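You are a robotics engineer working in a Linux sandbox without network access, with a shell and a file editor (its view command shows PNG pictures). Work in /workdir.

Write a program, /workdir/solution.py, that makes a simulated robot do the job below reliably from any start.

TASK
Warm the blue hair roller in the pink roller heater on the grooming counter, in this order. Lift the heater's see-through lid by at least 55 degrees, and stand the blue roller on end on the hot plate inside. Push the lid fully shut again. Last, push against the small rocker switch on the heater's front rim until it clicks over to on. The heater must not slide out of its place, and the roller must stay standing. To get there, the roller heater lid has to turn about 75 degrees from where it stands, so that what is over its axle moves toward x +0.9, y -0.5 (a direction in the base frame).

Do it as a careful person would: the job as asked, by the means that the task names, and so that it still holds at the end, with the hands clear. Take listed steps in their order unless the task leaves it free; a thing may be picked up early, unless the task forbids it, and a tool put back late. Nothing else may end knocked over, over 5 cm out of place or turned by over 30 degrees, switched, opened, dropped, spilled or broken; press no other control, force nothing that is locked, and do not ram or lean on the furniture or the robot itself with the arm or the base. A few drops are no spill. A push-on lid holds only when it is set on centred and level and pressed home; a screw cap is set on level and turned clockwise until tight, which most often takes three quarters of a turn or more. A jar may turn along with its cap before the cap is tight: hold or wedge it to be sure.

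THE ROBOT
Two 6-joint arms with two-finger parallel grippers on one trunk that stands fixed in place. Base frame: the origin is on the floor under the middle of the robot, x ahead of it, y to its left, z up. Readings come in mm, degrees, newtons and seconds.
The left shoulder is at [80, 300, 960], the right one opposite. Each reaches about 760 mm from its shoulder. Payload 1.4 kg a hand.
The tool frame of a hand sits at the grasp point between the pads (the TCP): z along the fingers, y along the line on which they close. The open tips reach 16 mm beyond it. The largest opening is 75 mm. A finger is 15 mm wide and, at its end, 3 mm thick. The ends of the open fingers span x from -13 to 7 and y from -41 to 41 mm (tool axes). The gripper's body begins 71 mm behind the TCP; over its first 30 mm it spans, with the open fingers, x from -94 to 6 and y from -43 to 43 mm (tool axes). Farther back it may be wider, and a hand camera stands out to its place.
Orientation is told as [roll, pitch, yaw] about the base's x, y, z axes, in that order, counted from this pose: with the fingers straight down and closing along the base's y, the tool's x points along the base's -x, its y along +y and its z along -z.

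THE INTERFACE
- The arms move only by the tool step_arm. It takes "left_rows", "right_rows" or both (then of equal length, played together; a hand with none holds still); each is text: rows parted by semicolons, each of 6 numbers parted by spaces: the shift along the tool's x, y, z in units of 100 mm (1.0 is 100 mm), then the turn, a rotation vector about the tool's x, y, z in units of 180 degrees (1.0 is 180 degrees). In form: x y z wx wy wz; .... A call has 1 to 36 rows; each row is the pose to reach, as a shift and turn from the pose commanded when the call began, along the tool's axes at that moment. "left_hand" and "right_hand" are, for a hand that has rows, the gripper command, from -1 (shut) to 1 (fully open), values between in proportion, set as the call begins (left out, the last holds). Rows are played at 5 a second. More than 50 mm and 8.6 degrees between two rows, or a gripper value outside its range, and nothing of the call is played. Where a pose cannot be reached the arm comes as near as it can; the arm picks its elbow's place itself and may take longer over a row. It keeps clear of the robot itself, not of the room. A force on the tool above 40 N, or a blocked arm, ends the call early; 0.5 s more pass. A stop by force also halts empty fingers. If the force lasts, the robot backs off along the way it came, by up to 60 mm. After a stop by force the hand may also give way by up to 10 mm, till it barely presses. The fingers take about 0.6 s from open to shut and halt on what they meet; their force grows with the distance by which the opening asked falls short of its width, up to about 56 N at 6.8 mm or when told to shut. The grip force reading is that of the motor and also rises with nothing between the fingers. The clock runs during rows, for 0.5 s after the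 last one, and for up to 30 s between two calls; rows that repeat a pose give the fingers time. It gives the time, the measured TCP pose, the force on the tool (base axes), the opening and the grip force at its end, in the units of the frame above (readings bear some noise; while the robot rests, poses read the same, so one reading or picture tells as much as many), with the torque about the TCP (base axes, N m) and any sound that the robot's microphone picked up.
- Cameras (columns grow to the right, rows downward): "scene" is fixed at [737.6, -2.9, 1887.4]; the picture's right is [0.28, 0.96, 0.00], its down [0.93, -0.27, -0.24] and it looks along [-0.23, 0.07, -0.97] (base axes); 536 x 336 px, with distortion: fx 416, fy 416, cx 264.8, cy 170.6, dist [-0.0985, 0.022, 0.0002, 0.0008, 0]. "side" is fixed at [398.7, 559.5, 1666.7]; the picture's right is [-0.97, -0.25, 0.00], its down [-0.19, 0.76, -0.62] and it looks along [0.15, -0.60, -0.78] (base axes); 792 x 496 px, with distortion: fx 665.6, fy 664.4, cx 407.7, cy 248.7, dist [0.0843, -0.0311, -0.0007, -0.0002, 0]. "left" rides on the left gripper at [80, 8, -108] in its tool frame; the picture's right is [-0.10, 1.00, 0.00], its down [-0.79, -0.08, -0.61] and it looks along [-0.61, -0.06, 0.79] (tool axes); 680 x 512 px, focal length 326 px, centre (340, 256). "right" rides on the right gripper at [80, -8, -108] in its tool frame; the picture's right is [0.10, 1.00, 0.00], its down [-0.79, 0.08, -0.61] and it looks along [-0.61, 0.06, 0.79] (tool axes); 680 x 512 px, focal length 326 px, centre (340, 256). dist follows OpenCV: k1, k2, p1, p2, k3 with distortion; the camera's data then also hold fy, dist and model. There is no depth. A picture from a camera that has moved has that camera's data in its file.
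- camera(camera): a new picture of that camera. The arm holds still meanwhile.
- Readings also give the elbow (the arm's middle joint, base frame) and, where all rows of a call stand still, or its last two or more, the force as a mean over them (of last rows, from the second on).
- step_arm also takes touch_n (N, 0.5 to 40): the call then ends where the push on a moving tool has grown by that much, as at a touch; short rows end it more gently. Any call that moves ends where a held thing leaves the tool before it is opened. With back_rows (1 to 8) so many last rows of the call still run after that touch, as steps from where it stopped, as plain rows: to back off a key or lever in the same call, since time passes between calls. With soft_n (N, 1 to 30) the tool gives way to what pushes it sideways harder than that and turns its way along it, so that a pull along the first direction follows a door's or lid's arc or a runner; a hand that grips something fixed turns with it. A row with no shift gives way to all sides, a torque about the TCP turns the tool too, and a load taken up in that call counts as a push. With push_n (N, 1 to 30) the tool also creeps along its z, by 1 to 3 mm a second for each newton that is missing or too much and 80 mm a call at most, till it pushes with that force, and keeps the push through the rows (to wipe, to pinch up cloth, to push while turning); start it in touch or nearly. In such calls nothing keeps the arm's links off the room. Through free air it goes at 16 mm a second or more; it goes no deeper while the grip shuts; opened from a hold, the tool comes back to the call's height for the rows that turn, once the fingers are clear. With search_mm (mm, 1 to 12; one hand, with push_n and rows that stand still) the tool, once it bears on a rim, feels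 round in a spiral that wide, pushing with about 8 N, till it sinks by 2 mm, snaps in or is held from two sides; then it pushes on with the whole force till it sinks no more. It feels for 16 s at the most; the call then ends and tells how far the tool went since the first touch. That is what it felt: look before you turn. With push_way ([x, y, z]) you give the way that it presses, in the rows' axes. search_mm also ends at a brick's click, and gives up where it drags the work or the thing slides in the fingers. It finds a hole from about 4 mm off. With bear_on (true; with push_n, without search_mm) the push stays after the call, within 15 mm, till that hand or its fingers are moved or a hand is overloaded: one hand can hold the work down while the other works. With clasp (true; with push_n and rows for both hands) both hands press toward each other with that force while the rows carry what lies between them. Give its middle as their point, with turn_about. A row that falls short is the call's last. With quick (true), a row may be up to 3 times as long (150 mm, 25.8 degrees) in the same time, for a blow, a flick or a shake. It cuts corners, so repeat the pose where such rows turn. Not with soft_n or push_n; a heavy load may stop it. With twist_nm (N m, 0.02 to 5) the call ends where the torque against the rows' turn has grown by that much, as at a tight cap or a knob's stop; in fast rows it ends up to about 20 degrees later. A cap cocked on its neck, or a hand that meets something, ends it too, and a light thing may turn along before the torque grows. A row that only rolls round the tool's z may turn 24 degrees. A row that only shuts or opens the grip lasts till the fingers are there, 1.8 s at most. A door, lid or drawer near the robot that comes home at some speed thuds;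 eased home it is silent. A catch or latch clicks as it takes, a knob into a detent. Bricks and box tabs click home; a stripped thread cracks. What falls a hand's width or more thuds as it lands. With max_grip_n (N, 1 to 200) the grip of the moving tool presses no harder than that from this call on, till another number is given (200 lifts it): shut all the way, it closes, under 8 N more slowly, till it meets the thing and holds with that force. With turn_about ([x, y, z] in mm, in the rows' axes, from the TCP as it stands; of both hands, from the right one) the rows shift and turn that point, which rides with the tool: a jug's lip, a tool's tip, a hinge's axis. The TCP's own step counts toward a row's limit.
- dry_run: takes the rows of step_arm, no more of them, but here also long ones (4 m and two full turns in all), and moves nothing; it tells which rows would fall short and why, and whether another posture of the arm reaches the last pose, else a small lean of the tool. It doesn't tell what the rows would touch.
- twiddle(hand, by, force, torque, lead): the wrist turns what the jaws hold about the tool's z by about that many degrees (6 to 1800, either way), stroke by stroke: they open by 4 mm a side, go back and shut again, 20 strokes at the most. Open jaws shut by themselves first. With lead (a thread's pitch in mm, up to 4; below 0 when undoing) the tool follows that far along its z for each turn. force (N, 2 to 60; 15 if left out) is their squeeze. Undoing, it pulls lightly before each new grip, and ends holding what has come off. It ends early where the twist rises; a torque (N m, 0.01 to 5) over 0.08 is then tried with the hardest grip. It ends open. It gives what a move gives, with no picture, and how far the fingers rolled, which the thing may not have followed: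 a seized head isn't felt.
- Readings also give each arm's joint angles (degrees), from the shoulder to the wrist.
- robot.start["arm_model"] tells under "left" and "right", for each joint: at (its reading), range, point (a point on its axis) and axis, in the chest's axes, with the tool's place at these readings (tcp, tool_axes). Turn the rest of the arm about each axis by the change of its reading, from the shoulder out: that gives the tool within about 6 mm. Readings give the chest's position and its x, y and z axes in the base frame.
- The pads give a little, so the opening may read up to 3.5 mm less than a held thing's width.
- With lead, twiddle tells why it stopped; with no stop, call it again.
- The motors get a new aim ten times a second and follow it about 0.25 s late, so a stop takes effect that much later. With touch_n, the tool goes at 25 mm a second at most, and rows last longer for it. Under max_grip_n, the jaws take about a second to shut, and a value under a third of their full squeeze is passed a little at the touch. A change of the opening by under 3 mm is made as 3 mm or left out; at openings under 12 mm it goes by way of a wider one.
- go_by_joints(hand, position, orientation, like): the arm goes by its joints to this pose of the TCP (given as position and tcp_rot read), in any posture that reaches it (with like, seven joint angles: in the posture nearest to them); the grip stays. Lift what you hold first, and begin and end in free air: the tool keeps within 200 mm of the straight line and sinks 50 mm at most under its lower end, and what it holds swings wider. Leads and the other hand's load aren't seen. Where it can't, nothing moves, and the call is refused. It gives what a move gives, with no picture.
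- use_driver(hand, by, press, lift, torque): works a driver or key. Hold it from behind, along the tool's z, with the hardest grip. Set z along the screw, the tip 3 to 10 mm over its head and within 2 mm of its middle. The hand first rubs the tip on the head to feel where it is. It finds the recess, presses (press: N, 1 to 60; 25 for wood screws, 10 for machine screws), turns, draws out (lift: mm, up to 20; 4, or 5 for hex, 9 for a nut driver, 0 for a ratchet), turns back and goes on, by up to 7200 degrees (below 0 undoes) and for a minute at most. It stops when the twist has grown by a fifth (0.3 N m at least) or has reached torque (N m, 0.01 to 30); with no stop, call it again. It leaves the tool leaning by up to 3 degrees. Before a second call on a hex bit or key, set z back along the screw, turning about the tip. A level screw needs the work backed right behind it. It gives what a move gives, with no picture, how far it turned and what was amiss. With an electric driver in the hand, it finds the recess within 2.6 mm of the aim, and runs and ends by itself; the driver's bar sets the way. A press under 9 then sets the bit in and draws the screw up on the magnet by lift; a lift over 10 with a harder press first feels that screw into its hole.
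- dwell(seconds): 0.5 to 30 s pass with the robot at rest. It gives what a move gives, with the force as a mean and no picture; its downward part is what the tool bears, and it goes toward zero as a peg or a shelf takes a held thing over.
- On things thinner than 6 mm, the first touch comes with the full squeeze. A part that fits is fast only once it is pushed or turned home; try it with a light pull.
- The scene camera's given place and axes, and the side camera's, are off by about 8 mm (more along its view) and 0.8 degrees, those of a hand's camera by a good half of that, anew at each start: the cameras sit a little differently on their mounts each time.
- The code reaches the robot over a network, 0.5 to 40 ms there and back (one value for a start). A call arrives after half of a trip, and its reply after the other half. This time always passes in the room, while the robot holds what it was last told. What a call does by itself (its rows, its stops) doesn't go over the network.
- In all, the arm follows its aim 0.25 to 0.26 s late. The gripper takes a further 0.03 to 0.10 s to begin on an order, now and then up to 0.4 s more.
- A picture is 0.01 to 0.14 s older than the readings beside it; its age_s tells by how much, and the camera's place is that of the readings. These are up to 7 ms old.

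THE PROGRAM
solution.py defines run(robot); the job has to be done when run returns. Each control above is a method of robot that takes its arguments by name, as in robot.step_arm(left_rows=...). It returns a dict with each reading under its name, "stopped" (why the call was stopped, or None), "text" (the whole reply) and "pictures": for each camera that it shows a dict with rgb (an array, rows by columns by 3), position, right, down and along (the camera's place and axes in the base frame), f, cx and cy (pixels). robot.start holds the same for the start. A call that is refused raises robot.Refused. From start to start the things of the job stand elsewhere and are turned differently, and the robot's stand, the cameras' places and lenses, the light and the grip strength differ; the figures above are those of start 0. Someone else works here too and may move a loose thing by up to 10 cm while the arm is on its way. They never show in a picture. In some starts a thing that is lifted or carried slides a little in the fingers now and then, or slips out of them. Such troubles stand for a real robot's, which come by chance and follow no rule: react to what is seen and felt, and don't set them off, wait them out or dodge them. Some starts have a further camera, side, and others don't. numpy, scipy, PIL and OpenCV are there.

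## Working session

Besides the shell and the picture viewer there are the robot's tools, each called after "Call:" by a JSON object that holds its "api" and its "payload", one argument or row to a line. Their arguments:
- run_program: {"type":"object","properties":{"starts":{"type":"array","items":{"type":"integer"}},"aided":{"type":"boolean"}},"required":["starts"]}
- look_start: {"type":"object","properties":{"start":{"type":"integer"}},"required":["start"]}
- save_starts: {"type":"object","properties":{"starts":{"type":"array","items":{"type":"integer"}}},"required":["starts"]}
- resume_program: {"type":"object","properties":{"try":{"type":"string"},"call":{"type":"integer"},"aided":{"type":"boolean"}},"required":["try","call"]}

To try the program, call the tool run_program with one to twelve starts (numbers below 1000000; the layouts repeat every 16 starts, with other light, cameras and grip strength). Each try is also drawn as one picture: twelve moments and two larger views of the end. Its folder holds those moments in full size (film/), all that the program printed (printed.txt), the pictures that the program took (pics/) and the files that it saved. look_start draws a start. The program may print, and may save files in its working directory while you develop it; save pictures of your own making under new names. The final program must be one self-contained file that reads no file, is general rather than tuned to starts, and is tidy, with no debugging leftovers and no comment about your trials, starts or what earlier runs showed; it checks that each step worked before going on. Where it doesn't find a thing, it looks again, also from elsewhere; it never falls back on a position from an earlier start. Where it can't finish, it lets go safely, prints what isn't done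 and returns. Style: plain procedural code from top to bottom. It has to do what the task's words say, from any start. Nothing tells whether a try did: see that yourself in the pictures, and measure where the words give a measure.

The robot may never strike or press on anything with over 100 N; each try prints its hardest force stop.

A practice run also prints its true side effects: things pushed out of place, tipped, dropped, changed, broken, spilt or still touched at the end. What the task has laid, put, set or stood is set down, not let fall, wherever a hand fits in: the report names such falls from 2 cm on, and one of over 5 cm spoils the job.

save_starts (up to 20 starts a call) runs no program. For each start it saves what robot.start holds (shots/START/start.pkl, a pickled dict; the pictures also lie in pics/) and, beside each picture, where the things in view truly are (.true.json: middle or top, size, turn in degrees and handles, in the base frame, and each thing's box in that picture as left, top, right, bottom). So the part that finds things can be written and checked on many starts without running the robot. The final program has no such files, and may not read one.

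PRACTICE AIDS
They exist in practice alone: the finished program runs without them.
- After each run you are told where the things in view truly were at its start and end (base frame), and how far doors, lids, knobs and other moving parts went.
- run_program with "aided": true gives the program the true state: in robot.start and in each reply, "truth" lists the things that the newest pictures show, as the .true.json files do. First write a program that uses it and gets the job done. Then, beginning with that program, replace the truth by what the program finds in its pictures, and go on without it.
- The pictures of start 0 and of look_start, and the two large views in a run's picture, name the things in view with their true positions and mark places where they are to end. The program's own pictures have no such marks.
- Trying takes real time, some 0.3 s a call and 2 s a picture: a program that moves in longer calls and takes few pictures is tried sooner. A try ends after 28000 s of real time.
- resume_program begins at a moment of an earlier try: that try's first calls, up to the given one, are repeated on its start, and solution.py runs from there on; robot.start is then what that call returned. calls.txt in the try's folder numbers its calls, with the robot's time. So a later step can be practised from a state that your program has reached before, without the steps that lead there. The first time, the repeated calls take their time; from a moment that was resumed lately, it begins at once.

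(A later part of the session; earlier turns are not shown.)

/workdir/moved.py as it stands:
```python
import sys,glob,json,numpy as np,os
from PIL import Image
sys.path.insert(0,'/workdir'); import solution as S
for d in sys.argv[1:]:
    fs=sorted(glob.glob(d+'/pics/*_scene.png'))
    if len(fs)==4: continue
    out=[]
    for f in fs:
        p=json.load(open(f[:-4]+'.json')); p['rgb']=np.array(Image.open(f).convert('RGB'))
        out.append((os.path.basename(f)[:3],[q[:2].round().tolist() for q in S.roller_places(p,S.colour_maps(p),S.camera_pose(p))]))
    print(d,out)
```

Call:
{"api": "run_program", "payload": {
  "starts": [70213,184406,250871,333338,407659,512012,608925,777774,851439,903120,951121,999986]
}}

```text
start 70213: the program ran to its end; ended at 186 s after 119 calls; force stops 0; side effects: none; picture: runs/031_start70213/film.png
truly, at the start (base frame, mm): roller heater lid middle [733.0, 48.0, 950.0], turned to -0.0 degrees (shut 0.0, open 95.0); blue hair roller middle [673.0, -276.0, 878.0], turned 63.0 degrees; roller heater switch middle [619.0, 16.0, 889.0], turned to -12.0 degrees (shut -12.0, open 12.0); comb middle [574.0, -240.0, 852.0], turned -98.0 degrees; orange flannel middle [645.0, -521.0, 853.0], its own corners [[514.0, -434.0, 853.0], [556.0, -648.0, 853.0], [772.0, -606.0, 853.0], [730.0, -392.0, 853.0]], 100% lying open; hair dryer middle [777.0, 390.0, 889.0], turned -90.0 degrees; electric toothbrush middle [744.0, -300.0, 958.0], turned -90.0 degrees; hair dryer switch middle [774.0, 342.0, 904.0], slid to 0.0 (shut 0.0, open 20.0); grooming counter top drawer middle [690.0, -100.0, 709.0], slid to 0.0 (shut 0.0, open 336.0); roller heater middle [717.0, 58.0, 882.0], turned -120.0 degrees
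truly, at the end (base frame, mm): roller heater lid middle [733.0, 48.0, 950.0], turned to -0.0 degrees (shut 0.0, open 95.0); blue hair roller middle [685.0, -12.0, 917.0], turned 88.0 degrees; roller heater hot plate top [734.0, 47.0, 889.0], turned -120.0 degrees; roller heater switch middle [617.0, 17.0, 889.0], turned to 11.9 degrees (shut -12.0, open 12.0); comb middle [574.0, -240.0, 852.0], turned -98.0 degrees; hair dryer middle [777.0, 390.0, 889.0], turned -90.0 degrees; electric toothbrush middle [744.0, -300.0, 958.0], turned -90.0 degrees; orange flannel middle [645.0, -521.0, 853.0], its own corners [[514.0, -434.0, 853.0], [556.0, -648.0, 853.0], [772.0, -606.0, 853.0], [730.0, -392.0, 853.0]], 100% lying open; hair dryer switch middle [774.0, 342.0, 904.0], slid to 0.0 (shut 0.0, open 20.0); roller heater middle [717.0, 57.0, 882.0], turned -120.0 degrees
truly, parts that move: roller heater lid turns from 0 (shut) to 95 (open) degrees: -0 at the start, -0 to 74.9 on the way, -0 at the end; roller heater switch turns from -12 (shut) to 12 (open) degrees: -12 at the start, -12 to 11.9 on the way, 11.9 at the end; hair dryer switch slides from 0 (shut) to 20 (open) mm: 0 at the start, 0 to 0 on the way, 0 at the end; grooming counter top drawer slides from 0 (shut) to 336 (open) mm: 0 at the start, 0 to 0 on the way, 0 at the end; counter power point second switch turns from -12 (shut) to 12 (open) degrees: 12 at the start, 12 to 12 on the way, 12 at the end; counter power point third switch turns from -12 (shut) to 12 (open) degrees: 12 at the start, 12 to 12 on the way, 12 at the end; counter power point first switch turns from -12 (shut) to 12 (open) degrees: 12 at the start, 12 to 12 on the way, 12 at the end; counter power point fourth switch turns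 from -12 (shut) to 12 (open) degrees: -12 at the start, -12 to -12 on the way, -12 at the end

start 184406: the program ran to its end; ended at 185 s after 116 calls; force stops 0; side effects: none; picture: runs/031_start184406/film.png
truly, at the start (base frame, mm): roller heater lid middle [733.0, 98.0, 950.0], turned to -0.0 degrees (shut 0.0, open 95.0); blue hair roller middle [649.0, -200.0, 878.0], turned 112.0 degrees; roller heater hot plate top [734.0, 98.0, 889.0], turned -120.0 degrees; roller heater switch middle [619.0, 66.0, 889.0], turned to -12.0 degrees (shut -12.0, open 12.0); comb middle [574.0, -190.0, 852.0], turned -98.0 degrees; orange flannel middle [645.0, -471.0, 853.0], its own corners [[514.0, -384.0, 853.0], [556.0, -598.0, 853.0], [772.0, -556.0, 853.0], [730.0, -342.0, 853.0]], 100% lying open; hair dryer middle [777.0, 440.0, 889.0], turned -90.0 degrees; electric toothbrush middle [744.0, -250.0, 958.0], turned -90.0 degrees; roller heater middle [717.0, 108.0, 882.0], turned -120.0 degrees; hair dryer switch middle [774.0, 392.0, 904.0], slid to 0.0 (shut 0.0, open 20.0); grooming counter top drawer middle [690.0, -50.0, 709.0], slid to 0.0 (shut 0.0, open 336.0); pink bath sponge middle [624.0, -670.0, 870.0]
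truly, at the end (base frame, mm): roller heater lid middle [733.0, 98.0, 950.0], turned to -0.0 degrees (shut 0.0, open 95.0); blue hair roller middle [682.0, 41.0, 917.0], turned 135.0 degrees; roller heater hot plate top [734.0, 98.0, 889.0], turned -120.0 degrees; roller heater switch middle [618.0, 67.0, 889.0], turned to 12.0 degrees (shut -12.0, open 12.0); comb middle [574.0, -190.0, 852.0], turned -98.0 degrees; orange flannel middle [645.0, -471.0, 853.0], its own corners [[514.0, -384.0, 853.0], [556.0, -598.0, 853.0], [772.0, -556.0, 853.0], [730.0, -342.0, 853.0]], 100% lying open; electric toothbrush middle [744.0, -250.0, 958.0], turned -90.0 degrees; hair dryer middle [777.0, 440.0, 889.0], turned -90.0 degrees; roller heater middle [717.0, 108.0, 882.0], turned -120.0 degrees; hair dryer switch middle [774.0, 392.0, 904.0], slid to 0.0 (shut 0.0, open 20.0); pink bath sponge middle [624.0, -670.0, 870.0]
truly, parts that move: roller heater lid turns from 0 (shut) to 95 (open) degrees: -0 at the start, -0 to 74.9 on the way, -0 at the end; roller heater switch turns from -12 (shut) to 12 (open) degrees: -12 at the start, -12 to 12 on the way, 12 at the end; hair dryer switch slides from 0 (shut) to 20 (open) mm: 0 at the start, 0 to 0 on the way, 0 at the end; grooming counter top drawer slides from 0 (shut) to 336 (open) mm: 0 at the start, 0 to 0 on the way, 0 at the end; counter power point second switch turns from -12 (shut) to 12 (open) degrees: 12 at the start, 12 to 12 on the way, 12 at the end; counter power point third switch turns from -12 (shut) to 12 (open) degrees: 12 at the start, 12 to 12 on the way, 12 at the end; counter power point first switch turns from -12 (shut) to 12 (open) degrees: 12 at the start, 12 to 12 on the way, 12 at the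 end; counter power point fourth switch turns from -12 (shut) to 12 (open) degrees: -12 at the start, -12 to -12 on the way, -12 at the end

start 250871: the program ran to its end; ended at 183 s after 114 calls; force stops 0; side effects: none; picture: runs/031_start250871/film.png
truly, at the start (base frame, mm): roller heater lid middle [733.0, 48.0, 950.0], turned to -0.0 degrees (shut 0.0, open 95.0); blue hair roller middle [645.0, -143.0, 878.0], turned -47.0 degrees; roller heater hot plate top [734.0, 48.0, 889.0], turned -120.0 degrees; roller heater switch middle [619.0, 16.0, 889.0], turned to -12.0 degrees (shut -12.0, open 12.0); comb middle [574.0, -240.0, 852.0], turned -98.0 degrees; orange flannel middle [645.0, -521.0, 853.0], its own corners [[514.0, -434.0, 853.0], [556.0, -648.0, 853.0], [772.0, -606.0, 853.0], [730.0, -392.0, 853.0]], 100% lying open; hair dryer middle [777.0, 390.0, 889.0], turned -90.0 degrees; electric toothbrush middle [744.0, -300.0, 958.0], turned -90.0 degrees; hair dryer switch middle [774.0, 342.0, 904.0], slid to 0.0 (shut 0.0, open 20.0); grooming counter top drawer middle [690.0, -100.0, 709.0], slid to 0.0 (shut 0.0, open 336.0); roller heater middle [717.0, 58.0, 882.0], turned -120.0 degrees
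truly, at the end (base frame, mm): roller heater lid middle [733.0, 48.0, 950.0], turned to -0.0 degrees (shut 0.0, open 95.0); blue hair roller middle [682.0, -9.0, 917.0], turned -38.0 degrees; roller heater hot plate top [734.0, 48.0, 889.0], turned -120.0 degrees; roller heater switch middle [618.0, 17.0, 889.0], turned to 12.0 degrees (shut -12.0, open 12.0); comb middle [574.0, -240.0, 852.0], turned -98.0 degrees; hair dryer middle [777.0, 390.0, 889.0], turned -90.0 degrees; electric toothbrush middle [744.0, -300.0, 958.0], turned -90.0 degrees; orange flannel middle [645.0, -521.0, 853.0], its own corners [[514.0, -434.0, 853.0], [556.0, -648.0, 853.0], [772.0, -606.0, 853.0], [730.0, -392.0, 853.0]], 100% lying open; hair dryer switch middle [774.0, 342.0, 904.0], slid to 0.0 (shut 0.0, open 20.0); roller heater middle [717.0, 57.0, 882.0], turned -120.0 degrees
truly, parts that move: roller heater lid turns from 0 (shut) to 95 (open) degrees: -0 at the start, -0 to 76.3 on the way, -0 at the end; roller heater switch turns from -12 (shut) to 12 (open) degrees: -12 at the start, -12 to 12 on the way, 12 at the end; hair dryer switch slides from 0 (shut) to 20 (open) mm: 0 at the start, 0 to 0 on the way, 0 at the end; grooming counter top drawer slides from 0 (shut) to 336 (open) mm: 0 at the start, 0 to 0 on the way, 0 at the end; counter power point second switch turns from -12 (shut) to 12 (open) degrees: 12 at the start, 12 to 12 on the way, 12 at the end; counter power point third switch turns from -12 (shut) to 12 (open) degrees: 12 at the start, 12 to 12 on the way, 12 at the end; counter power point first switch turns from -12 (shut) to 12 (open) degrees: 12 at the start, 12 to 12 on the way, 12 at the end; counter power point fourth switch turns from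 -12 (shut) to 12 (open) degrees: -12 at the start, -12 to -12 on the way, -12 at the end

start 333338: the program ran to its end; ended at 181 s after 119 calls; force stops 0; side effects: none; picture: runs/031_start333338/film.png
truly, at the start (base frame, mm): roller heater lid middle [683.0, 148.0, 950.0], turned to -0.0 degrees (shut 0.0, open 95.0); blue hair roller middle [613.0, -133.0, 878.0], turned 106.0 degrees; roller heater switch middle [569.0, 116.0, 889.0], turned to -12.0 degrees (shut -12.0, open 12.0); comb middle [524.0, -140.0, 852.0], turned -98.0 degrees; orange flannel middle [595.0, -421.0, 853.0], its own corners [[464.0, -334.0, 853.0], [506.0, -548.0, 853.0], [722.0, -506.0, 853.0], [680.0, -292.0, 853.0]], 100% lying open; roller heater middle [667.0, 158.0, 882.0], turned -120.0 degrees; electric toothbrush middle [694.0, -200.0, 958.0], turned -90.0 degrees; hair dryer middle [727.0, 490.0, 889.0], turned -90.0 degrees; hair dryer switch middle [724.0, 442.0, 904.0], slid to 0.0 (shut 0.0, open 20.0); pink bath sponge middle [574.0, -620.0, 870.0]; grooming counter top drawer middle [640.0, 0.0, 709.0], slid to 0.0 (shut 0.0, open 336.0)
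truly, at the end (base frame, mm): roller heater lid middle [683.0, 148.0, 950.0], turned to -0.0 degrees (shut 0.0, open 95.0); blue hair roller middle [630.0, 89.0, 917.0], turned 123.0 degrees; roller heater hot plate top [684.0, 148.0, 889.0], turned -120.0 degrees; roller heater switch middle [568.0, 117.0, 889.0], turned to 12.0 degrees (shut -12.0, open 12.0); comb middle [524.0, -140.0, 852.0], turned -98.0 degrees; orange flannel middle [595.0, -421.0, 853.0], its own corners [[464.0, -334.0, 853.0], [506.0, -548.0, 853.0], [722.0, -506.0, 853.0], [680.0, -292.0, 853.0]], 100% lying open; electric toothbrush middle [694.0, -200.0, 958.0], turned -90.0 degrees; roller heater middle [667.0, 158.0, 882.0], turned -120.0 degrees; hair dryer middle [727.0, 490.0, 889.0], turned -90.0 degrees; hair dryer switch middle [724.0, 442.0, 904.0], slid to 0.0 (shut 0.0, open 20.0); pink bath sponge middle [574.0, -620.0, 870.0]; hand soap pump head middle [821.0, -450.0, 1004.0], slid to -0.0 (shut 0.0, open 16.0)
truly, parts that move: roller heater lid turns from 0 (shut) to 95 (open) degrees: -0 at the start, -0 to 73.7 on the way, -0 at the end; roller heater switch turns from -12 (shut) to 12 (open) degrees: -12 at the start, -12 to 12 on the way, 12 at the end; hair dryer switch slides from 0 (shut) to 20 (open) mm: 0 at the start, 0 to 0 on the way, 0 at the end; grooming counter top drawer slides from 0 (shut) to 336 (open) mm: 0 at the start, 0 to 0 on the way, 0 at the end; hand soap pump head slides from 0 (shut) to 16 (open) mm: -0 at the start, -0 to -0 on the way, -0 at the end; counter power point second switch turns from -12 (shut) to 12 (open) degrees: 12 at the start, 12 to 12 on the way, 12 at the end; counter power point third switch turns from -12 (shut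) to 12 (open) degrees: 12 at the start, 12 to 12 on the way, 12 at the end; counter power point first switch turns from -12 (shut) to 12 (open) degrees: 12 at the start, 12 to 12 on the way, 12 at the end

start 407659: the program ran to its end; ended at 183 s after 122 calls; force stops 0; side effects: none; picture: runs/031_start407659/film.png
truly, at the start (base frame, mm): roller heater lid middle [683.0, 48.0, 950.0], turned to -0.0 degrees (shut 0.0, open 95.0); blue hair roller middle [640.0, -160.0, 878.0], turned 167.0 degrees; roller heater hot plate top [684.0, 48.0, 889.0], turned -120.0 degrees; roller heater switch middle [569.0, 16.0, 889.0], turned to -12.0 degrees (shut -12.0, open 12.0); comb middle [524.0, -240.0, 852.0], turned -98.0 degrees; hair dryer middle [727.0, 390.0, 889.0], turned -90.0 degrees; orange flannel middle [595.0, -521.0, 853.0], its own corners [[464.0, -434.0, 853.0], [506.0, -648.0, 853.0], [722.0, -606.0, 853.0], [680.0, -392.0, 853.0]], 100% lying open; electric toothbrush middle [694.0, -300.0, 958.0], turned -90.0 degrees; hair dryer switch middle [724.0, 342.0, 904.0], slid to 0.0 (shut 0.0, open 20.0); grooming counter top drawer middle [640.0, -100.0, 709.0], slid to 0.0 (shut 0.0, open 336.0); roller heater middle [667.0, 58.0, 882.0], turned -120.0 degrees; grooming counter left door middle [485.0, 364.0, 458.0], turned to 0.0 degrees (shut 0.0, open 100.0); toothbrush charger middle [824.0, -200.0, 871.0], turned -90.0 degrees
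truly, at the end (base frame, mm): roller heater lid middle [683.0, 48.0, 950.0], turned to -0.0 degrees (shut 0.0, open 95.0); blue hair roller middle [652.0, 14.0, 917.0], turned -178.0 degrees; roller heater hot plate top [684.0, 47.0, 889.0], turned -120.0 degrees; roller heater switch middle [568.0, 17.0, 889.0], turned to 12.0 degrees (shut -12.0, open 12.0); comb middle [524.0, -240.0, 852.0], turned -98.0 degrees; electric toothbrush middle [694.0, -300.0, 958.0], turned -90.0 degrees; hair dryer middle [727.0, 390.0, 889.0], turned -90.0 degrees; orange flannel middle [595.0, -521.0, 853.0], its own corners [[464.0, -434.0, 853.0], [506.0, -648.0, 853.0], [722.0, -606.0, 853.0], [680.0, -392.0, 853.0]], 100% lying open; hair dryer switch middle [724.0, 342.0, 904.0], slid to 0.0 (shut 0.0, open 20.0); roller heater middle [667.0, 57.0, 882.0], turned -120.0 degrees; grooming counter top drawer middle [640.0, -100.0, 709.0], slid to 0.0 (shut 0.0, open 336.0)
truly, parts that move: roller heater lid turns from 0 (shut) to 95 (open) degrees: -0 at the start, -0 to 74.8 on the way, -0 at the end; roller heater switch turns from -12 (shut) to 12 (open) degrees: -12 at the start, -12 to 12 on the way, 12 at the end; hair dryer switch slides from 0 (shut) to 20 (open) mm: 0 at the start, 0 to 0 on the way, 0 at the end; grooming counter top drawer slides from 0 (shut) to 336 (open) mm: 0 at the start, 0 to 0 on the way, 0 at the end; grooming counter left door turns from 0 (shut) to 100 (open) degrees: 0 at the start, 0 to 0 on the way, 0 at the end; counter power point second switch turns from -12 (shut) to 12 (open) degrees: 12 at the start, 12 to 12 on the way, 12 at the end; counter power point third switch turns from -12 (shut) to 12 (open) degrees: 12 at the start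, 12 to 12 on the way, 12 at the end; counter power point first switch turns from -12 (shut) to 12 (open) degrees: 12 at the start, 12 to 12 on the way, 12 at the end

start 512012: the program ran to its end; ended at 181 s after 120 calls; force stops 0; side effects: none; picture: runs/031_start512012/film.png
truly, at the start (base frame, mm): roller heater lid middle [683.0, 98.0, 950.0], turned to -0.0 degrees (shut 0.0, open 95.0); blue hair roller middle [607.0, -135.0, 878.0], turned 14.0 degrees; roller heater hot plate top [684.0, 98.0, 889.0], turned -120.0 degrees; roller heater switch middle [569.0, 66.0, 889.0], turned to -12.0 degrees (shut -12.0, open 12.0); comb middle [524.0, -190.0, 852.0], turned -98.0 degrees; orange flannel middle [595.0, -471.0, 853.0], its own corners [[464.0, -384.0, 853.0], [506.0, -598.0, 853.0], [722.0, -556.0, 853.0], [680.0, -342.0, 853.0]], 100% lying open; electric toothbrush middle [694.0, -250.0, 958.0], turned -90.0 degrees; hair dryer middle [727.0, 440.0, 889.0], turned -90.0 degrees; roller heater middle [667.0, 108.0, 882.0], turned -120.0 degrees; grooming counter top drawer middle [640.0, -50.0, 709.0], slid to 0.0 (shut 0.0, open 336.0); pink bath sponge middle [574.0, -670.0, 870.0]
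truly, at the end (base frame, mm): roller heater lid middle [683.0, 98.0, 950.0], turned to -0.0 degrees (shut 0.0, open 95.0); blue hair roller middle [630.0, 44.0, 917.0], turned 25.0 degrees; roller heater hot plate top [684.0, 97.0, 889.0], turned -120.0 degrees; roller heater switch middle [568.0, 67.0, 889.0], turned to 12.0 degrees (shut -12.0, open 12.0); comb middle [524.0, -190.0, 852.0], turned -98.0 degrees; orange flannel middle [595.0, -471.0, 853.0], its own corners [[464.0, -384.0, 853.0], [506.0, -598.0, 853.0], [722.0, -556.0, 853.0], [680.0, -342.0, 853.0]], 100% lying open; electric toothbrush middle [694.0, -250.0, 958.0], turned -90.0 degrees; hair dryer middle [727.0, 440.0, 889.0], turned -90.0 degrees; roller heater middle [667.0, 107.0, 882.0], turned -120.0 degrees; pink bath sponge middle [574.0, -670.0, 870.0]
truly, parts that move: roller heater lid turns from 0 (shut) to 95 (open) degrees: -0 at the start, -0 to 73 on the way, -0 at the end; roller heater switch turns from -12 (shut) to 12 (open) degrees: -12 at the start, -12 to 12 on the way, 12 at the end; grooming counter top drawer slides from 0 (shut) to 336 (open) mm: 0 at the start, 0 to 0 on the way, 0 at the end; counter power point second switch turns from -12 (shut) to 12 (open) degrees: 12 at the start, 12 to 12 on the way, 12 at the end; counter power point third switch turns from -12 (shut) to 12 (open) degrees: 12 at the start, 12 to 12 on the way, 12 at the end; counter power point first switch turns from -12 (shut) to 12 (open) degrees: 12 at the start, 12 to 12 on the way, 12 at the end; counter power point fourth switch turns from -12 (shut) to 12 (open) degrees: -12 at the start, -12 to -12 on the way, -12 at the end; hand soap pump head slides from 0 (shut) to 16 (open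) mm: -0 at the start, -0 to -0 on the way, -0 at the end

start 608925: the program ran to its end; ended at 178 s after 114 calls; force stops 0; side effects: none; picture: runs/031_start608925/film.png
truly, at the start (base frame, mm): roller heater lid middle [733.0, 48.0, 950.0], turned to -0.0 degrees (shut 0.0, open 95.0); blue hair roller middle [672.0, -276.0, 878.0], turned 118.0 degrees; roller heater hot plate top [734.0, 48.0, 889.0], turned -120.0 degrees; roller heater switch middle [619.0, 16.0, 889.0], turned to -12.0 degrees (shut -12.0, open 12.0); comb middle [574.0, -240.0, 852.0], turned -98.0 degrees; orange flannel middle [645.0, -521.0, 853.0], its own corners [[514.0, -434.0, 853.0], [556.0, -648.0, 853.0], [772.0, -606.0, 853.0], [730.0, -392.0, 853.0]], 100% lying open; hair dryer middle [777.0, 390.0, 889.0], turned -90.0 degrees; electric toothbrush middle [744.0, -300.0, 958.0], turned -90.0 degrees; hair dryer switch middle [774.0, 342.0, 904.0], slid to 0.0 (shut 0.0, open 20.0); grooming counter top drawer middle [690.0, -100.0, 709.0], slid to 0.0 (shut 0.0, open 336.0); roller heater middle [717.0, 58.0, 882.0], turned -120.0 degrees
truly, at the end (base frame, mm): roller heater lid middle [733.0, 48.0, 950.0], turned to -0.0 degrees (shut 0.0, open 95.0); blue hair roller middle [691.0, -3.0, 917.0], turned 138.0 degrees; roller heater hot plate top [734.0, 48.0, 889.0], turned -120.0 degrees; roller heater switch middle [618.0, 17.0, 889.0], turned to 12.0 degrees (shut -12.0, open 12.0); comb middle [574.0, -240.0, 852.0], turned -98.0 degrees; hair dryer middle [777.0, 390.0, 889.0], turned -90.0 degrees; electric toothbrush middle [744.0, -300.0, 958.0], turned -90.0 degrees; orange flannel middle [645.0, -521.0, 853.0],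 its own corners [[514.0, -434.0, 853.0], [556.0, -648.0, 853.0], [772.0, -606.0, 853.0], [730.0, -392.0, 853.0]], 100% lying open; hair dryer switch middle [774.0, 342.0, 904.0], slid to 0.0 (shut 0.0, open 20.0); roller heater middle [717.0, 57.0, 882.0], turned -120.0 degrees
truly, parts that move: roller heater lid turns from 0 (shut) to 95 (open) degrees: -0 at the start, -0 to 74.1 on the way, -0 at the end; roller heater switch turns from -12 (shut) to 12 (open) degrees: -12 at the start, -12 to 12 on the way, 12 at the end; hair dryer switch slides from 0 (shut) to 20 (open) mm: 0 at the start, 0 to 0 on the way, 0 at the end; grooming counter top drawer slides from 0 (shut) to 336 (open) mm: 0 at the start, 0 to 0 on the way, 0 at the end; counter power point second switch turns from -12 (shut) to 12 (open) degrees: 12 at the start, 12 to 12 on the way, 12 at the end; counter power point third switch turns from -12 (shut) to 12 (open) degrees: 12 at the start, 12 to 12 on the way, 12 at the end; counter power point first switch turns from -12 (shut) to 12 (open) degrees: 12 at the start, 12 to 12 on the way, 12 at the end; counter power point fourth switch turns from -12 (shut) to 12 (open) degrees: -12 at the start, -12 to -12 on the way, -12 at the end

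start 777774: the program ran to its end; ended at 175 s after 114 calls; force stops 0; side effects: none; picture: runs/031_start777774/film.png
truly, at the start (base frame, mm): roller heater lid middle [683.0, 148.0, 950.0], turned to -0.0 degrees (shut 0.0, open 95.0); blue hair roller middle [619.0, -90.0, 878.0], turned -136.0 degrees; roller heater hot plate top [684.0, 148.0, 889.0], turned -120.0 degrees; roller heater switch middle [569.0, 116.0, 889.0], turned to -12.0 degrees (shut -12.0, open 12.0); comb middle [524.0, -140.0, 852.0], turned -98.0 degrees; orange flannel middle [595.0, -421.0, 853.0], its own corners [[464.0, -334.0, 853.0], [506.0, -548.0, 853.0], [722.0, -506.0, 853.0], [680.0, -292.0, 853.0]], 100% lying open; roller heater middle [667.0, 158.0, 882.0], turned -120.0 degrees; electric toothbrush middle [694.0, -200.0, 958.0], turned -90.0 degrees; hair dryer middle [727.0, 490.0, 889.0], turned -90.0 degrees; pink bath sponge middle [574.0, -620.0, 870.0]; grooming counter top drawer middle [640.0, 0.0, 709.0], slid to 0.0 (shut 0.0, open 336.0)
truly, at the end (base frame, mm): roller heater lid middle [683.0, 148.0, 950.0], turned to -0.0 degrees (shut 0.0, open 95.0); blue hair roller middle [633.0, 86.0, 917.0], turned -123.0 degrees; roller heater hot plate top [684.0, 148.0, 889.0], turned -120.0 degrees; roller heater switch middle [568.0, 117.0, 889.0], turned to 12.0 degrees (shut -12.0, open 12.0); comb middle [524.0, -140.0, 852.0], turned -98.0 degrees; orange flannel middle [595.0, -421.0, 853.0], its own corners [[464.0, -334.0, 853.0], [506.0, -548.0, 853.0], [722.0, -506.0, 853.0], [680.0, -292.0, 853.0]], 100% lying open; electric toothbrush middle [694.0, -200.0, 958.0], turned -90.0 degrees; roller heater middle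 [667.0, 158.0, 882.0], turned -120.0 degrees; hair dryer middle [727.0, 490.0, 889.0], turned -90.0 degrees; pink bath sponge middle [574.0, -620.0, 870.0]; hand soap pump head middle [821.0, -450.0, 1004.0], slid to -0.0 (shut 0.0, open 16.0)
truly, parts that move: roller heater lid turns from 0 (shut) to 95 (open) degrees: -0 at the start, -0 to 74.8 on the way, -0 at the end; roller heater switch turns from -12 (shut) to 12 (open) degrees: -12 at the start, -12 to 12 on the way, 12 at the end; grooming counter top drawer slides from 0 (shut) to 336 (open) mm: 0 at the start, 0 to 0 on the way, 0 at the end; hand soap pump head slides from 0 (shut) to 16 (open) mm: -0 at the start, -0 to -0 on the way, -0 at the end; counter power point second switch turns from -12 (shut) to 12 (open) degrees: 12 at the start, 12 to 12 on the way, 12 at the end; counter power point third switch turns from -12 (shut) to 12 (open) degrees: 12 at the start, 12 to 12 on the way, 12 at the end; counter power point first switch turns from -12 (shut) to 12 (open) degrees: 12 at the start, 12 to 12 on the way, 12 at the end; counter power point fourth switch turns from -12 (shut) to 12 (open) degrees: -12 at the start, -12 to -12 on the way, -12 at the end

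start 851439: the program ran to its end; ended at 181 s after 120 calls; force stops 0; side effects: none; picture: runs/031_start851439/film.png
truly, at the start (base frame, mm): roller heater lid middle [683.0, 148.0, 950.0], turned to -0.0 degrees (shut 0.0, open 95.0); blue hair roller middle [645.0, -106.0, 878.0], turned 151.0 degrees; roller heater hot plate top [684.0, 148.0, 889.0], turned -120.0 degrees; roller heater switch middle [569.0, 116.0, 889.0], turned to -12.0 degrees (shut -12.0, open 12.0); comb middle [524.0, -140.0, 852.0], turned -98.0 degrees; orange flannel middle [595.0, -421.0, 853.0], its own corners [[464.0, -334.0, 853.0], [506.0, -548.0, 853.0], [722.0, -506.0, 853.0], [680.0, -292.0, 853.0]], 100% lying open; roller heater middle [667.0, 158.0, 882.0], turned -120.0 degrees; electric toothbrush middle [694.0, -200.0, 958.0], turned -90.0 degrees; hair dryer middle [727.0, 490.0, 889.0], turned -90.0 degrees; hair dryer switch middle [724.0, 442.0, 904.0], slid to 0.0 (shut 0.0, open 20.0); pink bath sponge middle [574.0, -620.0, 870.0]; grooming counter top drawer middle [640.0, 0.0, 709.0], slid to 0.0 (shut 0.0, open 336.0)
truly, at the end (base frame, mm): roller heater lid middle [683.0, 148.0, 950.0], turned to -0.0 degrees (shut 0.0, open 95.0); blue hair roller middle [634.0, 88.0, 917.0], turned 166.0 degrees; roller heater hot plate top [684.0, 147.0, 889.0], turned -120.0 degrees; roller heater switch middle [567.0, 117.0, 889.0], turned to 12.0 degrees (shut -12.0, open 12.0); comb middle [524.0, -140.0, 852.0], turned -98.0 degrees; orange flannel middle [595.0, -421.0, 853.0], its own corners [[464.0, -334.0, 853.0], [506.0, -548.0, 853.0], [722.0, -506.0, 853.0], [680.0, -292.0, 853.0]], 100% lying open; electric toothbrush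 middle [694.0, -200.0, 958.0], turned -90.0 degrees; roller heater middle [667.0, 157.0, 882.0], turned -120.0 degrees; hair dryer middle [727.0, 490.0, 889.0], turned -90.0 degrees; hair dryer switch middle [724.0, 442.0, 904.0], slid to 0.0 (shut 0.0, open 20.0); pink bath sponge middle [574.0, -620.0, 870.0]; hand soap pump head middle [821.0, -450.0, 1004.0], slid to -0.0 (shut 0.0, open 16.0)
truly, parts that move: roller heater lid turns from 0 (shut) to 95 (open) degrees: -0 at the start, -0 to 74.1 on the way, -0 at the end; roller heater switch turns from -12 (shut) to 12 (open) degrees: -12 at the start, -12 to 12 on the way, 12 at the end; hair dryer switch slides from 0 (shut) to 20 (open) mm: 0 at the start, 0 to 0 on the way, 0 at the end; grooming counter top drawer slides from 0 (shut) to 336 (open) mm: 0 at the start, 0 to 0 on the way, 0 at the end; hand soap pump head slides from 0 (shut) to 16 (open) mm: -0 at the start, -0 to -0 on the way, -0 at the end; counter power point second switch turns from -12 (shut) to 12 (open) degrees: 12 at the start, 12 to 12 on the way, 12 at the end; counter power point third switch turns from -12 (shut) to 12 (open) degrees: 12 at the start, 12 to 12 on the way, 12 at the end; counter power point first switch turns from -12 (shut) to 12 (open) degrees: 12 at the start, 12 to 12 on the way, 12 at the end

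start 903120: the program ran to its end; ended at 183 s after 122 calls; force stops 0; side effects: none; picture: runs/031_start903120/film.png
truly, at the start (base frame, mm): roller heater lid middle [683.0, 148.0, 950.0], turned to -0.0 degrees (shut 0.0, open 95.0); blue hair roller middle [633.0, -43.0, 878.0], turned -76.0 degrees; roller heater hot plate top [684.0, 148.0, 889.0], turned -120.0 degrees; roller heater switch middle [569.0, 116.0, 889.0], turned to -12.0 degrees (shut -12.0, open 12.0); comb middle [524.0, -140.0, 852.0], turned -98.0 degrees; orange flannel middle [595.0, -421.0, 853.0], its own corners [[464.0, -334.0, 853.0], [506.0, -548.0, 853.0], [722.0, -506.0, 853.0], [680.0, -292.0, 853.0]], 100% lying open; roller heater middle [667.0, 158.0, 882.0], turned -120.0 degrees; electric toothbrush middle [694.0, -200.0, 958.0], turned -90.0 degrees; hair dryer middle [727.0, 490.0, 889.0], turned -90.0 degrees; pink bath sponge middle [574.0, -620.0, 870.0]; grooming counter top drawer middle [640.0, 0.0, 709.0], slid to 0.0 (shut 0.0, open 336.0)
truly, at the end (base frame, mm): roller heater lid middle [683.0, 148.0, 950.0], turned to -0.0 degrees (shut 0.0, open 95.0); blue hair roller middle [631.0, 92.0, 917.0], turned -66.0 degrees; roller heater hot plate top [684.0, 147.0, 889.0], turned -120.0 degrees; roller heater switch middle [567.0, 117.0, 889.0], turned to 12.0 degrees (shut -12.0, open 12.0); comb middle [524.0, -140.0, 852.0], turned -98.0 degrees; orange flannel middle [595.0, -421.0, 853.0], its own corners [[464.0, -334.0, 853.0], [506.0, -548.0, 853.0], [722.0, -506.0, 853.0], [680.0, -292.0, 853.0]], 100% lying open; electric toothbrush middle [694.0, -200.0, 958.0], turned -90.0 degrees; roller heater middle [667.0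, 157.0, 882.0], turned -120.0 degrees; hair dryer middle [727.0, 490.0, 889.0], turned -90.0 degrees; pink bath sponge middle [574.0, -620.0, 870.0]; hand soap pump head middle [821.0, -450.0, 1004.0], slid to -0.0 (shut 0.0, open 16.0)
truly, parts that move: roller heater lid turns from 0 (shut) to 95 (open) degrees: -0 at the start, -0 to 74.2 on the way, -0 at the end; roller heater switch turns from -12 (shut) to 12 (open) degrees: -12 at the start, -12 to 12 on the way, 12 at the end; grooming counter top drawer slides from 0 (shut) to 336 (open) mm: 0 at the start, 0 to 0 on the way, 0 at the end; hand soap pump head slides from 0 (shut) to 16 (open) mm: -0 at the start, -0 to -0 on the way, -0 at the end; counter power point second switch turns from -12 (shut) to 12 (open) degrees: 12 at the start, 12 to 12 on the way, 12 at the end; counter power point third switch turns from -12 (shut) to 12 (open) degrees: 12 at the start, 12 to 12 on the way, 12 at the end; counter power point first switch turns from -12 (shut) to 12 (open) degrees: 12 at the start, 12 to 12 on the way, 12 at the end; counter power point fourth switch turns from -12 (shut) to 12 (open) degrees: -12 at the start, -12 to -12 on the way, -12 at the end

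start 951121: the program ran to its end; ended at 181 s after 124 calls; force stops 0; side effects: none; picture: runs/031_start951121/film.png
truly, at the start (base frame, mm): roller heater lid middle [683.0, 48.0, 950.0], turned to -0.0 degrees (shut 0.0, open 95.0); blue hair roller middle [620.0, -212.0, 878.0], turned 153.0 degrees; roller heater hot plate top [684.0, 48.0, 889.0], turned -120.0 degrees; roller heater switch middle [569.0, 16.0, 889.0], turned to -12.0 degrees (shut -12.0, open 12.0); comb middle [524.0, -240.0, 852.0], turned -98.0 degrees; hair dryer middle [727.0, 390.0, 889.0], turned -90.0 degrees; orange flannel middle [595.0, -521.0, 853.0], its own corners [[464.0, -434.0, 853.0], [506.0, -648.0, 853.0], [722.0, -606.0, 853.0], [680.0, -392.0, 853.0]], 100% lying open; electric toothbrush middle [694.0, -300.0, 958.0], turned -90.0 degrees; grooming counter top drawer middle [640.0, -100.0, 709.0], slid to 0.0 (shut 0.0, open 336.0); roller heater middle [667.0, 58.0, 882.0], turned -120.0 degrees; toothbrush charger middle [824.0, -200.0, 871.0], turned -90.0 degrees; grooming counter left door middle [485.0, 364.0, 458.0], turned to 0.0 degrees (shut 0.0, open 100.0)
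truly, at the end (base frame, mm): roller heater lid middle [683.0, 48.0, 950.0], turned to -0.0 degrees (shut 0.0, open 95.0); blue hair roller middle [654.0, 22.0, 917.0], turned 174.0 degrees; roller heater hot plate top [684.0, 48.0, 889.0], turned -120.0 degrees; roller heater switch middle [567.0, 17.0, 889.0], turned to 12.0 degrees (shut -12.0, open 12.0); comb middle [524.0, -240.0, 852.0], turned -98.0 degrees; electric toothbrush middle [694.0, -300.0, 958.0], turned -90.0 degrees; hair dryer middle [727.0, 390.0, 889.0], turned -90.0 degrees; orange flannel middle [595.0, -521.0, 853.0], its own corners [[464.0, -434.0, 853.0], [506.0, -648.0, 853.0], [722.0, -606.0, 853.0], [680.0, -392.0, 853.0]], 100% lying open; roller heater middle [667.0, 58.0, 882.0], turned -120.0 degrees; grooming counter top drawer middle [640.0, -100.0, 709.0], slid to 0.0 (shut 0.0, open 336.0)
truly, parts that move: roller heater lid turns from 0 (shut) to 95 (open) degrees: -0 at the start, -0 to 74.5 on the way, -0 at the end; roller heater switch turns from -12 (shut) to 12 (open) degrees: -12 at the start, -12 to 12 on the way, 12 at the end; grooming counter top drawer slides from 0 (shut) to 336 (open) mm: 0 at the start, 0 to 0 on the way, 0 at the end; grooming counter left door turns from 0 (shut) to 100 (open) degrees: 0 at the start, 0 to 0 on the way, 0 at the end; counter power point second switch turns from -12 (shut) to 12 (open) degrees: 12 at the start, 12 to 12 on the way, 12 at the end; counter power point third switch turns from -12 (shut) to 12 (open) degrees: 12 at the start, 12 to 12 on the way, 12 at the end; counter power point first switch turns from -12 (shut) to 12 (open) degrees: 12 at the start, 12 to 12 on the way, 12 at the end; counter power point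 fourth switch turns from -12 (shut) to 12 (open) degrees: -12 at the start, -12 to -12 on the way, -12 at the end

start 999986: the program ran to its end; ended at 184 s after 119 calls; force stops 0; side effects: none; picture: runs/031_start999986/film.png
truly, at the start (base frame, mm): roller heater lid middle [733.0, 98.0, 950.0], turned to -0.0 degrees (shut 0.0, open 95.0); blue hair roller middle [691.0, -125.0, 878.0], turned -167.0 degrees; roller heater hot plate top [734.0, 98.0, 889.0], turned -120.0 degrees; roller heater switch middle [619.0, 66.0, 889.0], turned to -12.0 degrees (shut -12.0, open 12.0); comb middle [574.0, -190.0, 852.0], turned -98.0 degrees; orange flannel middle [645.0, -471.0, 853.0], its own corners [[514.0, -384.0, 853.0], [556.0, -598.0, 853.0], [772.0, -556.0, 853.0], [730.0, -342.0, 853.0]], 100% lying open; hair dryer middle [777.0, 440.0, 889.0], turned -90.0 degrees; electric toothbrush middle [744.0, -250.0, 958.0], turned -90.0 degrees; roller heater middle [717.0, 108.0, 882.0], turned -120.0 degrees; grooming counter top drawer middle [690.0, -50.0, 709.0], slid to 0.0 (shut 0.0, open 336.0); pink bath sponge middle [624.0, -670.0, 870.0]
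truly, at the end (base frame, mm): roller heater lid middle [733.0, 98.0, 950.0], turned to -0.0 degrees (shut 0.0, open 95.0); blue hair roller middle [685.0, 40.0, 917.0], turned -160.0 degrees; roller heater hot plate top [734.0, 97.0, 889.0], turned -120.0 degrees; roller heater switch middle [617.0, 67.0, 889.0], turned to 12.0 degrees (shut -12.0, open 12.0); comb middle [574.0, -190.0, 852.0], turned -98.0 degrees; orange flannel middle [645.0, -471.0, 853.0], its own corners [[514.0, -384.0, 853.0], [556.0, -598.0, 853.0], [772.0, -556.0, 853.0], [730.0, -342.0, 853.0]], 100% lying open; electric toothbrush middle [744.0, -250.0, 958.0], turned -90.0 degrees; hair dryer middle [777.0, 440.0, 889.0], turned -90.0 degrees; roller heater middle [717.0, 107.0, 882.0], turned -120.0 degrees
truly, parts that move: roller heater lid turns from 0 (shut) to 95 (open) degrees: -0 at the start, -0 to 75.2 on the way, -0 at the end; roller heater switch turns from -12 (shut) to 12 (open) degrees: -12 at the start, -12 to 12 on the way, 12 at the end; grooming counter top drawer slides from 0 (shut) to 336 (open) mm: 0 at the start, 0 to 0 on the way, 0 at the end; counter power point second switch turns from -12 (shut) to 12 (open) degrees: 12 at the start, 12 to 12 on the way, 12 at the end; counter power point third switch turns from -12 (shut) to 12 (open) degrees: 12 at the start, 12 to 12 on the way, 12 at the end; counter power point first switch turns from -12 (shut) to 12 (open) degrees: 12 at the start, 12 to 12 on the way, 12 at the end; counter power point fourth switch turns from -12 (shut) to 12 (open) degrees: -12 at the start, -12 to -12 on the way, -12 at the end; hand soap pump head slides from 0 (shut) to 16 (open) mm: -0 at the start, -0 to -0 on the way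, -0 at the end
```

```bash
cd /workdir && python3 moved.py runs/031_*; cat runs/031_*/printed.txt | wc -c; grep -c "dwell\|go_by_joints" runs/031_*/calls.txt | grep -v ":0"; cmp solution.py runs/031_start999986/solution.py && echo "solution.py is the tried one"; grep -n "#" solution.py | grep -v -- "-----"; tail -28 solution.py
```

```text
0
solution.py is the tried one
23:# The heater's parts as boxes: low corner, high corner, edge radius.
38:# Where the roller's middle is when it stands in the middle of the plate.
41:# A finger's outline as its camera sees it (tool axes, y from its inner face).
235:# How the picture changes across an edge, from the part outward.
739:                # Fingers that have lost the roller need a moment to shut.
979:        # Where the shoulder turns from rising to reaching, its friction lifts the tip.
1293:            break  # From here a lying roller is partly out of view.


def run(robot):
    job = begin(robot)
    left = job["hands"]["left"]
    steps = ["open the lid", "stand the roller on the hot plate", "shut the lid", "switch on"]
    done = 0
    try:
        for hand in job["hands"].values():
            get_ready(job, hand)
        find_heater(job)
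        for _ in range(2):
            done = 0
            open_lid(job, left)
            done = 1
            load_roller(job)
            done = 2
            close_lid(job, left)
            if not roller_left_out(job):
                break
        else:
            done = 1
            raise Unfinished("the roller does not stay in the heater")
        done = 3
        switch_on(job, left)
    except (Unfinished, robot.Refused) as trouble:
        let_go(job)
        print("Not done: %s (%s)." % (", ".join(steps[done:]), trouble))
```

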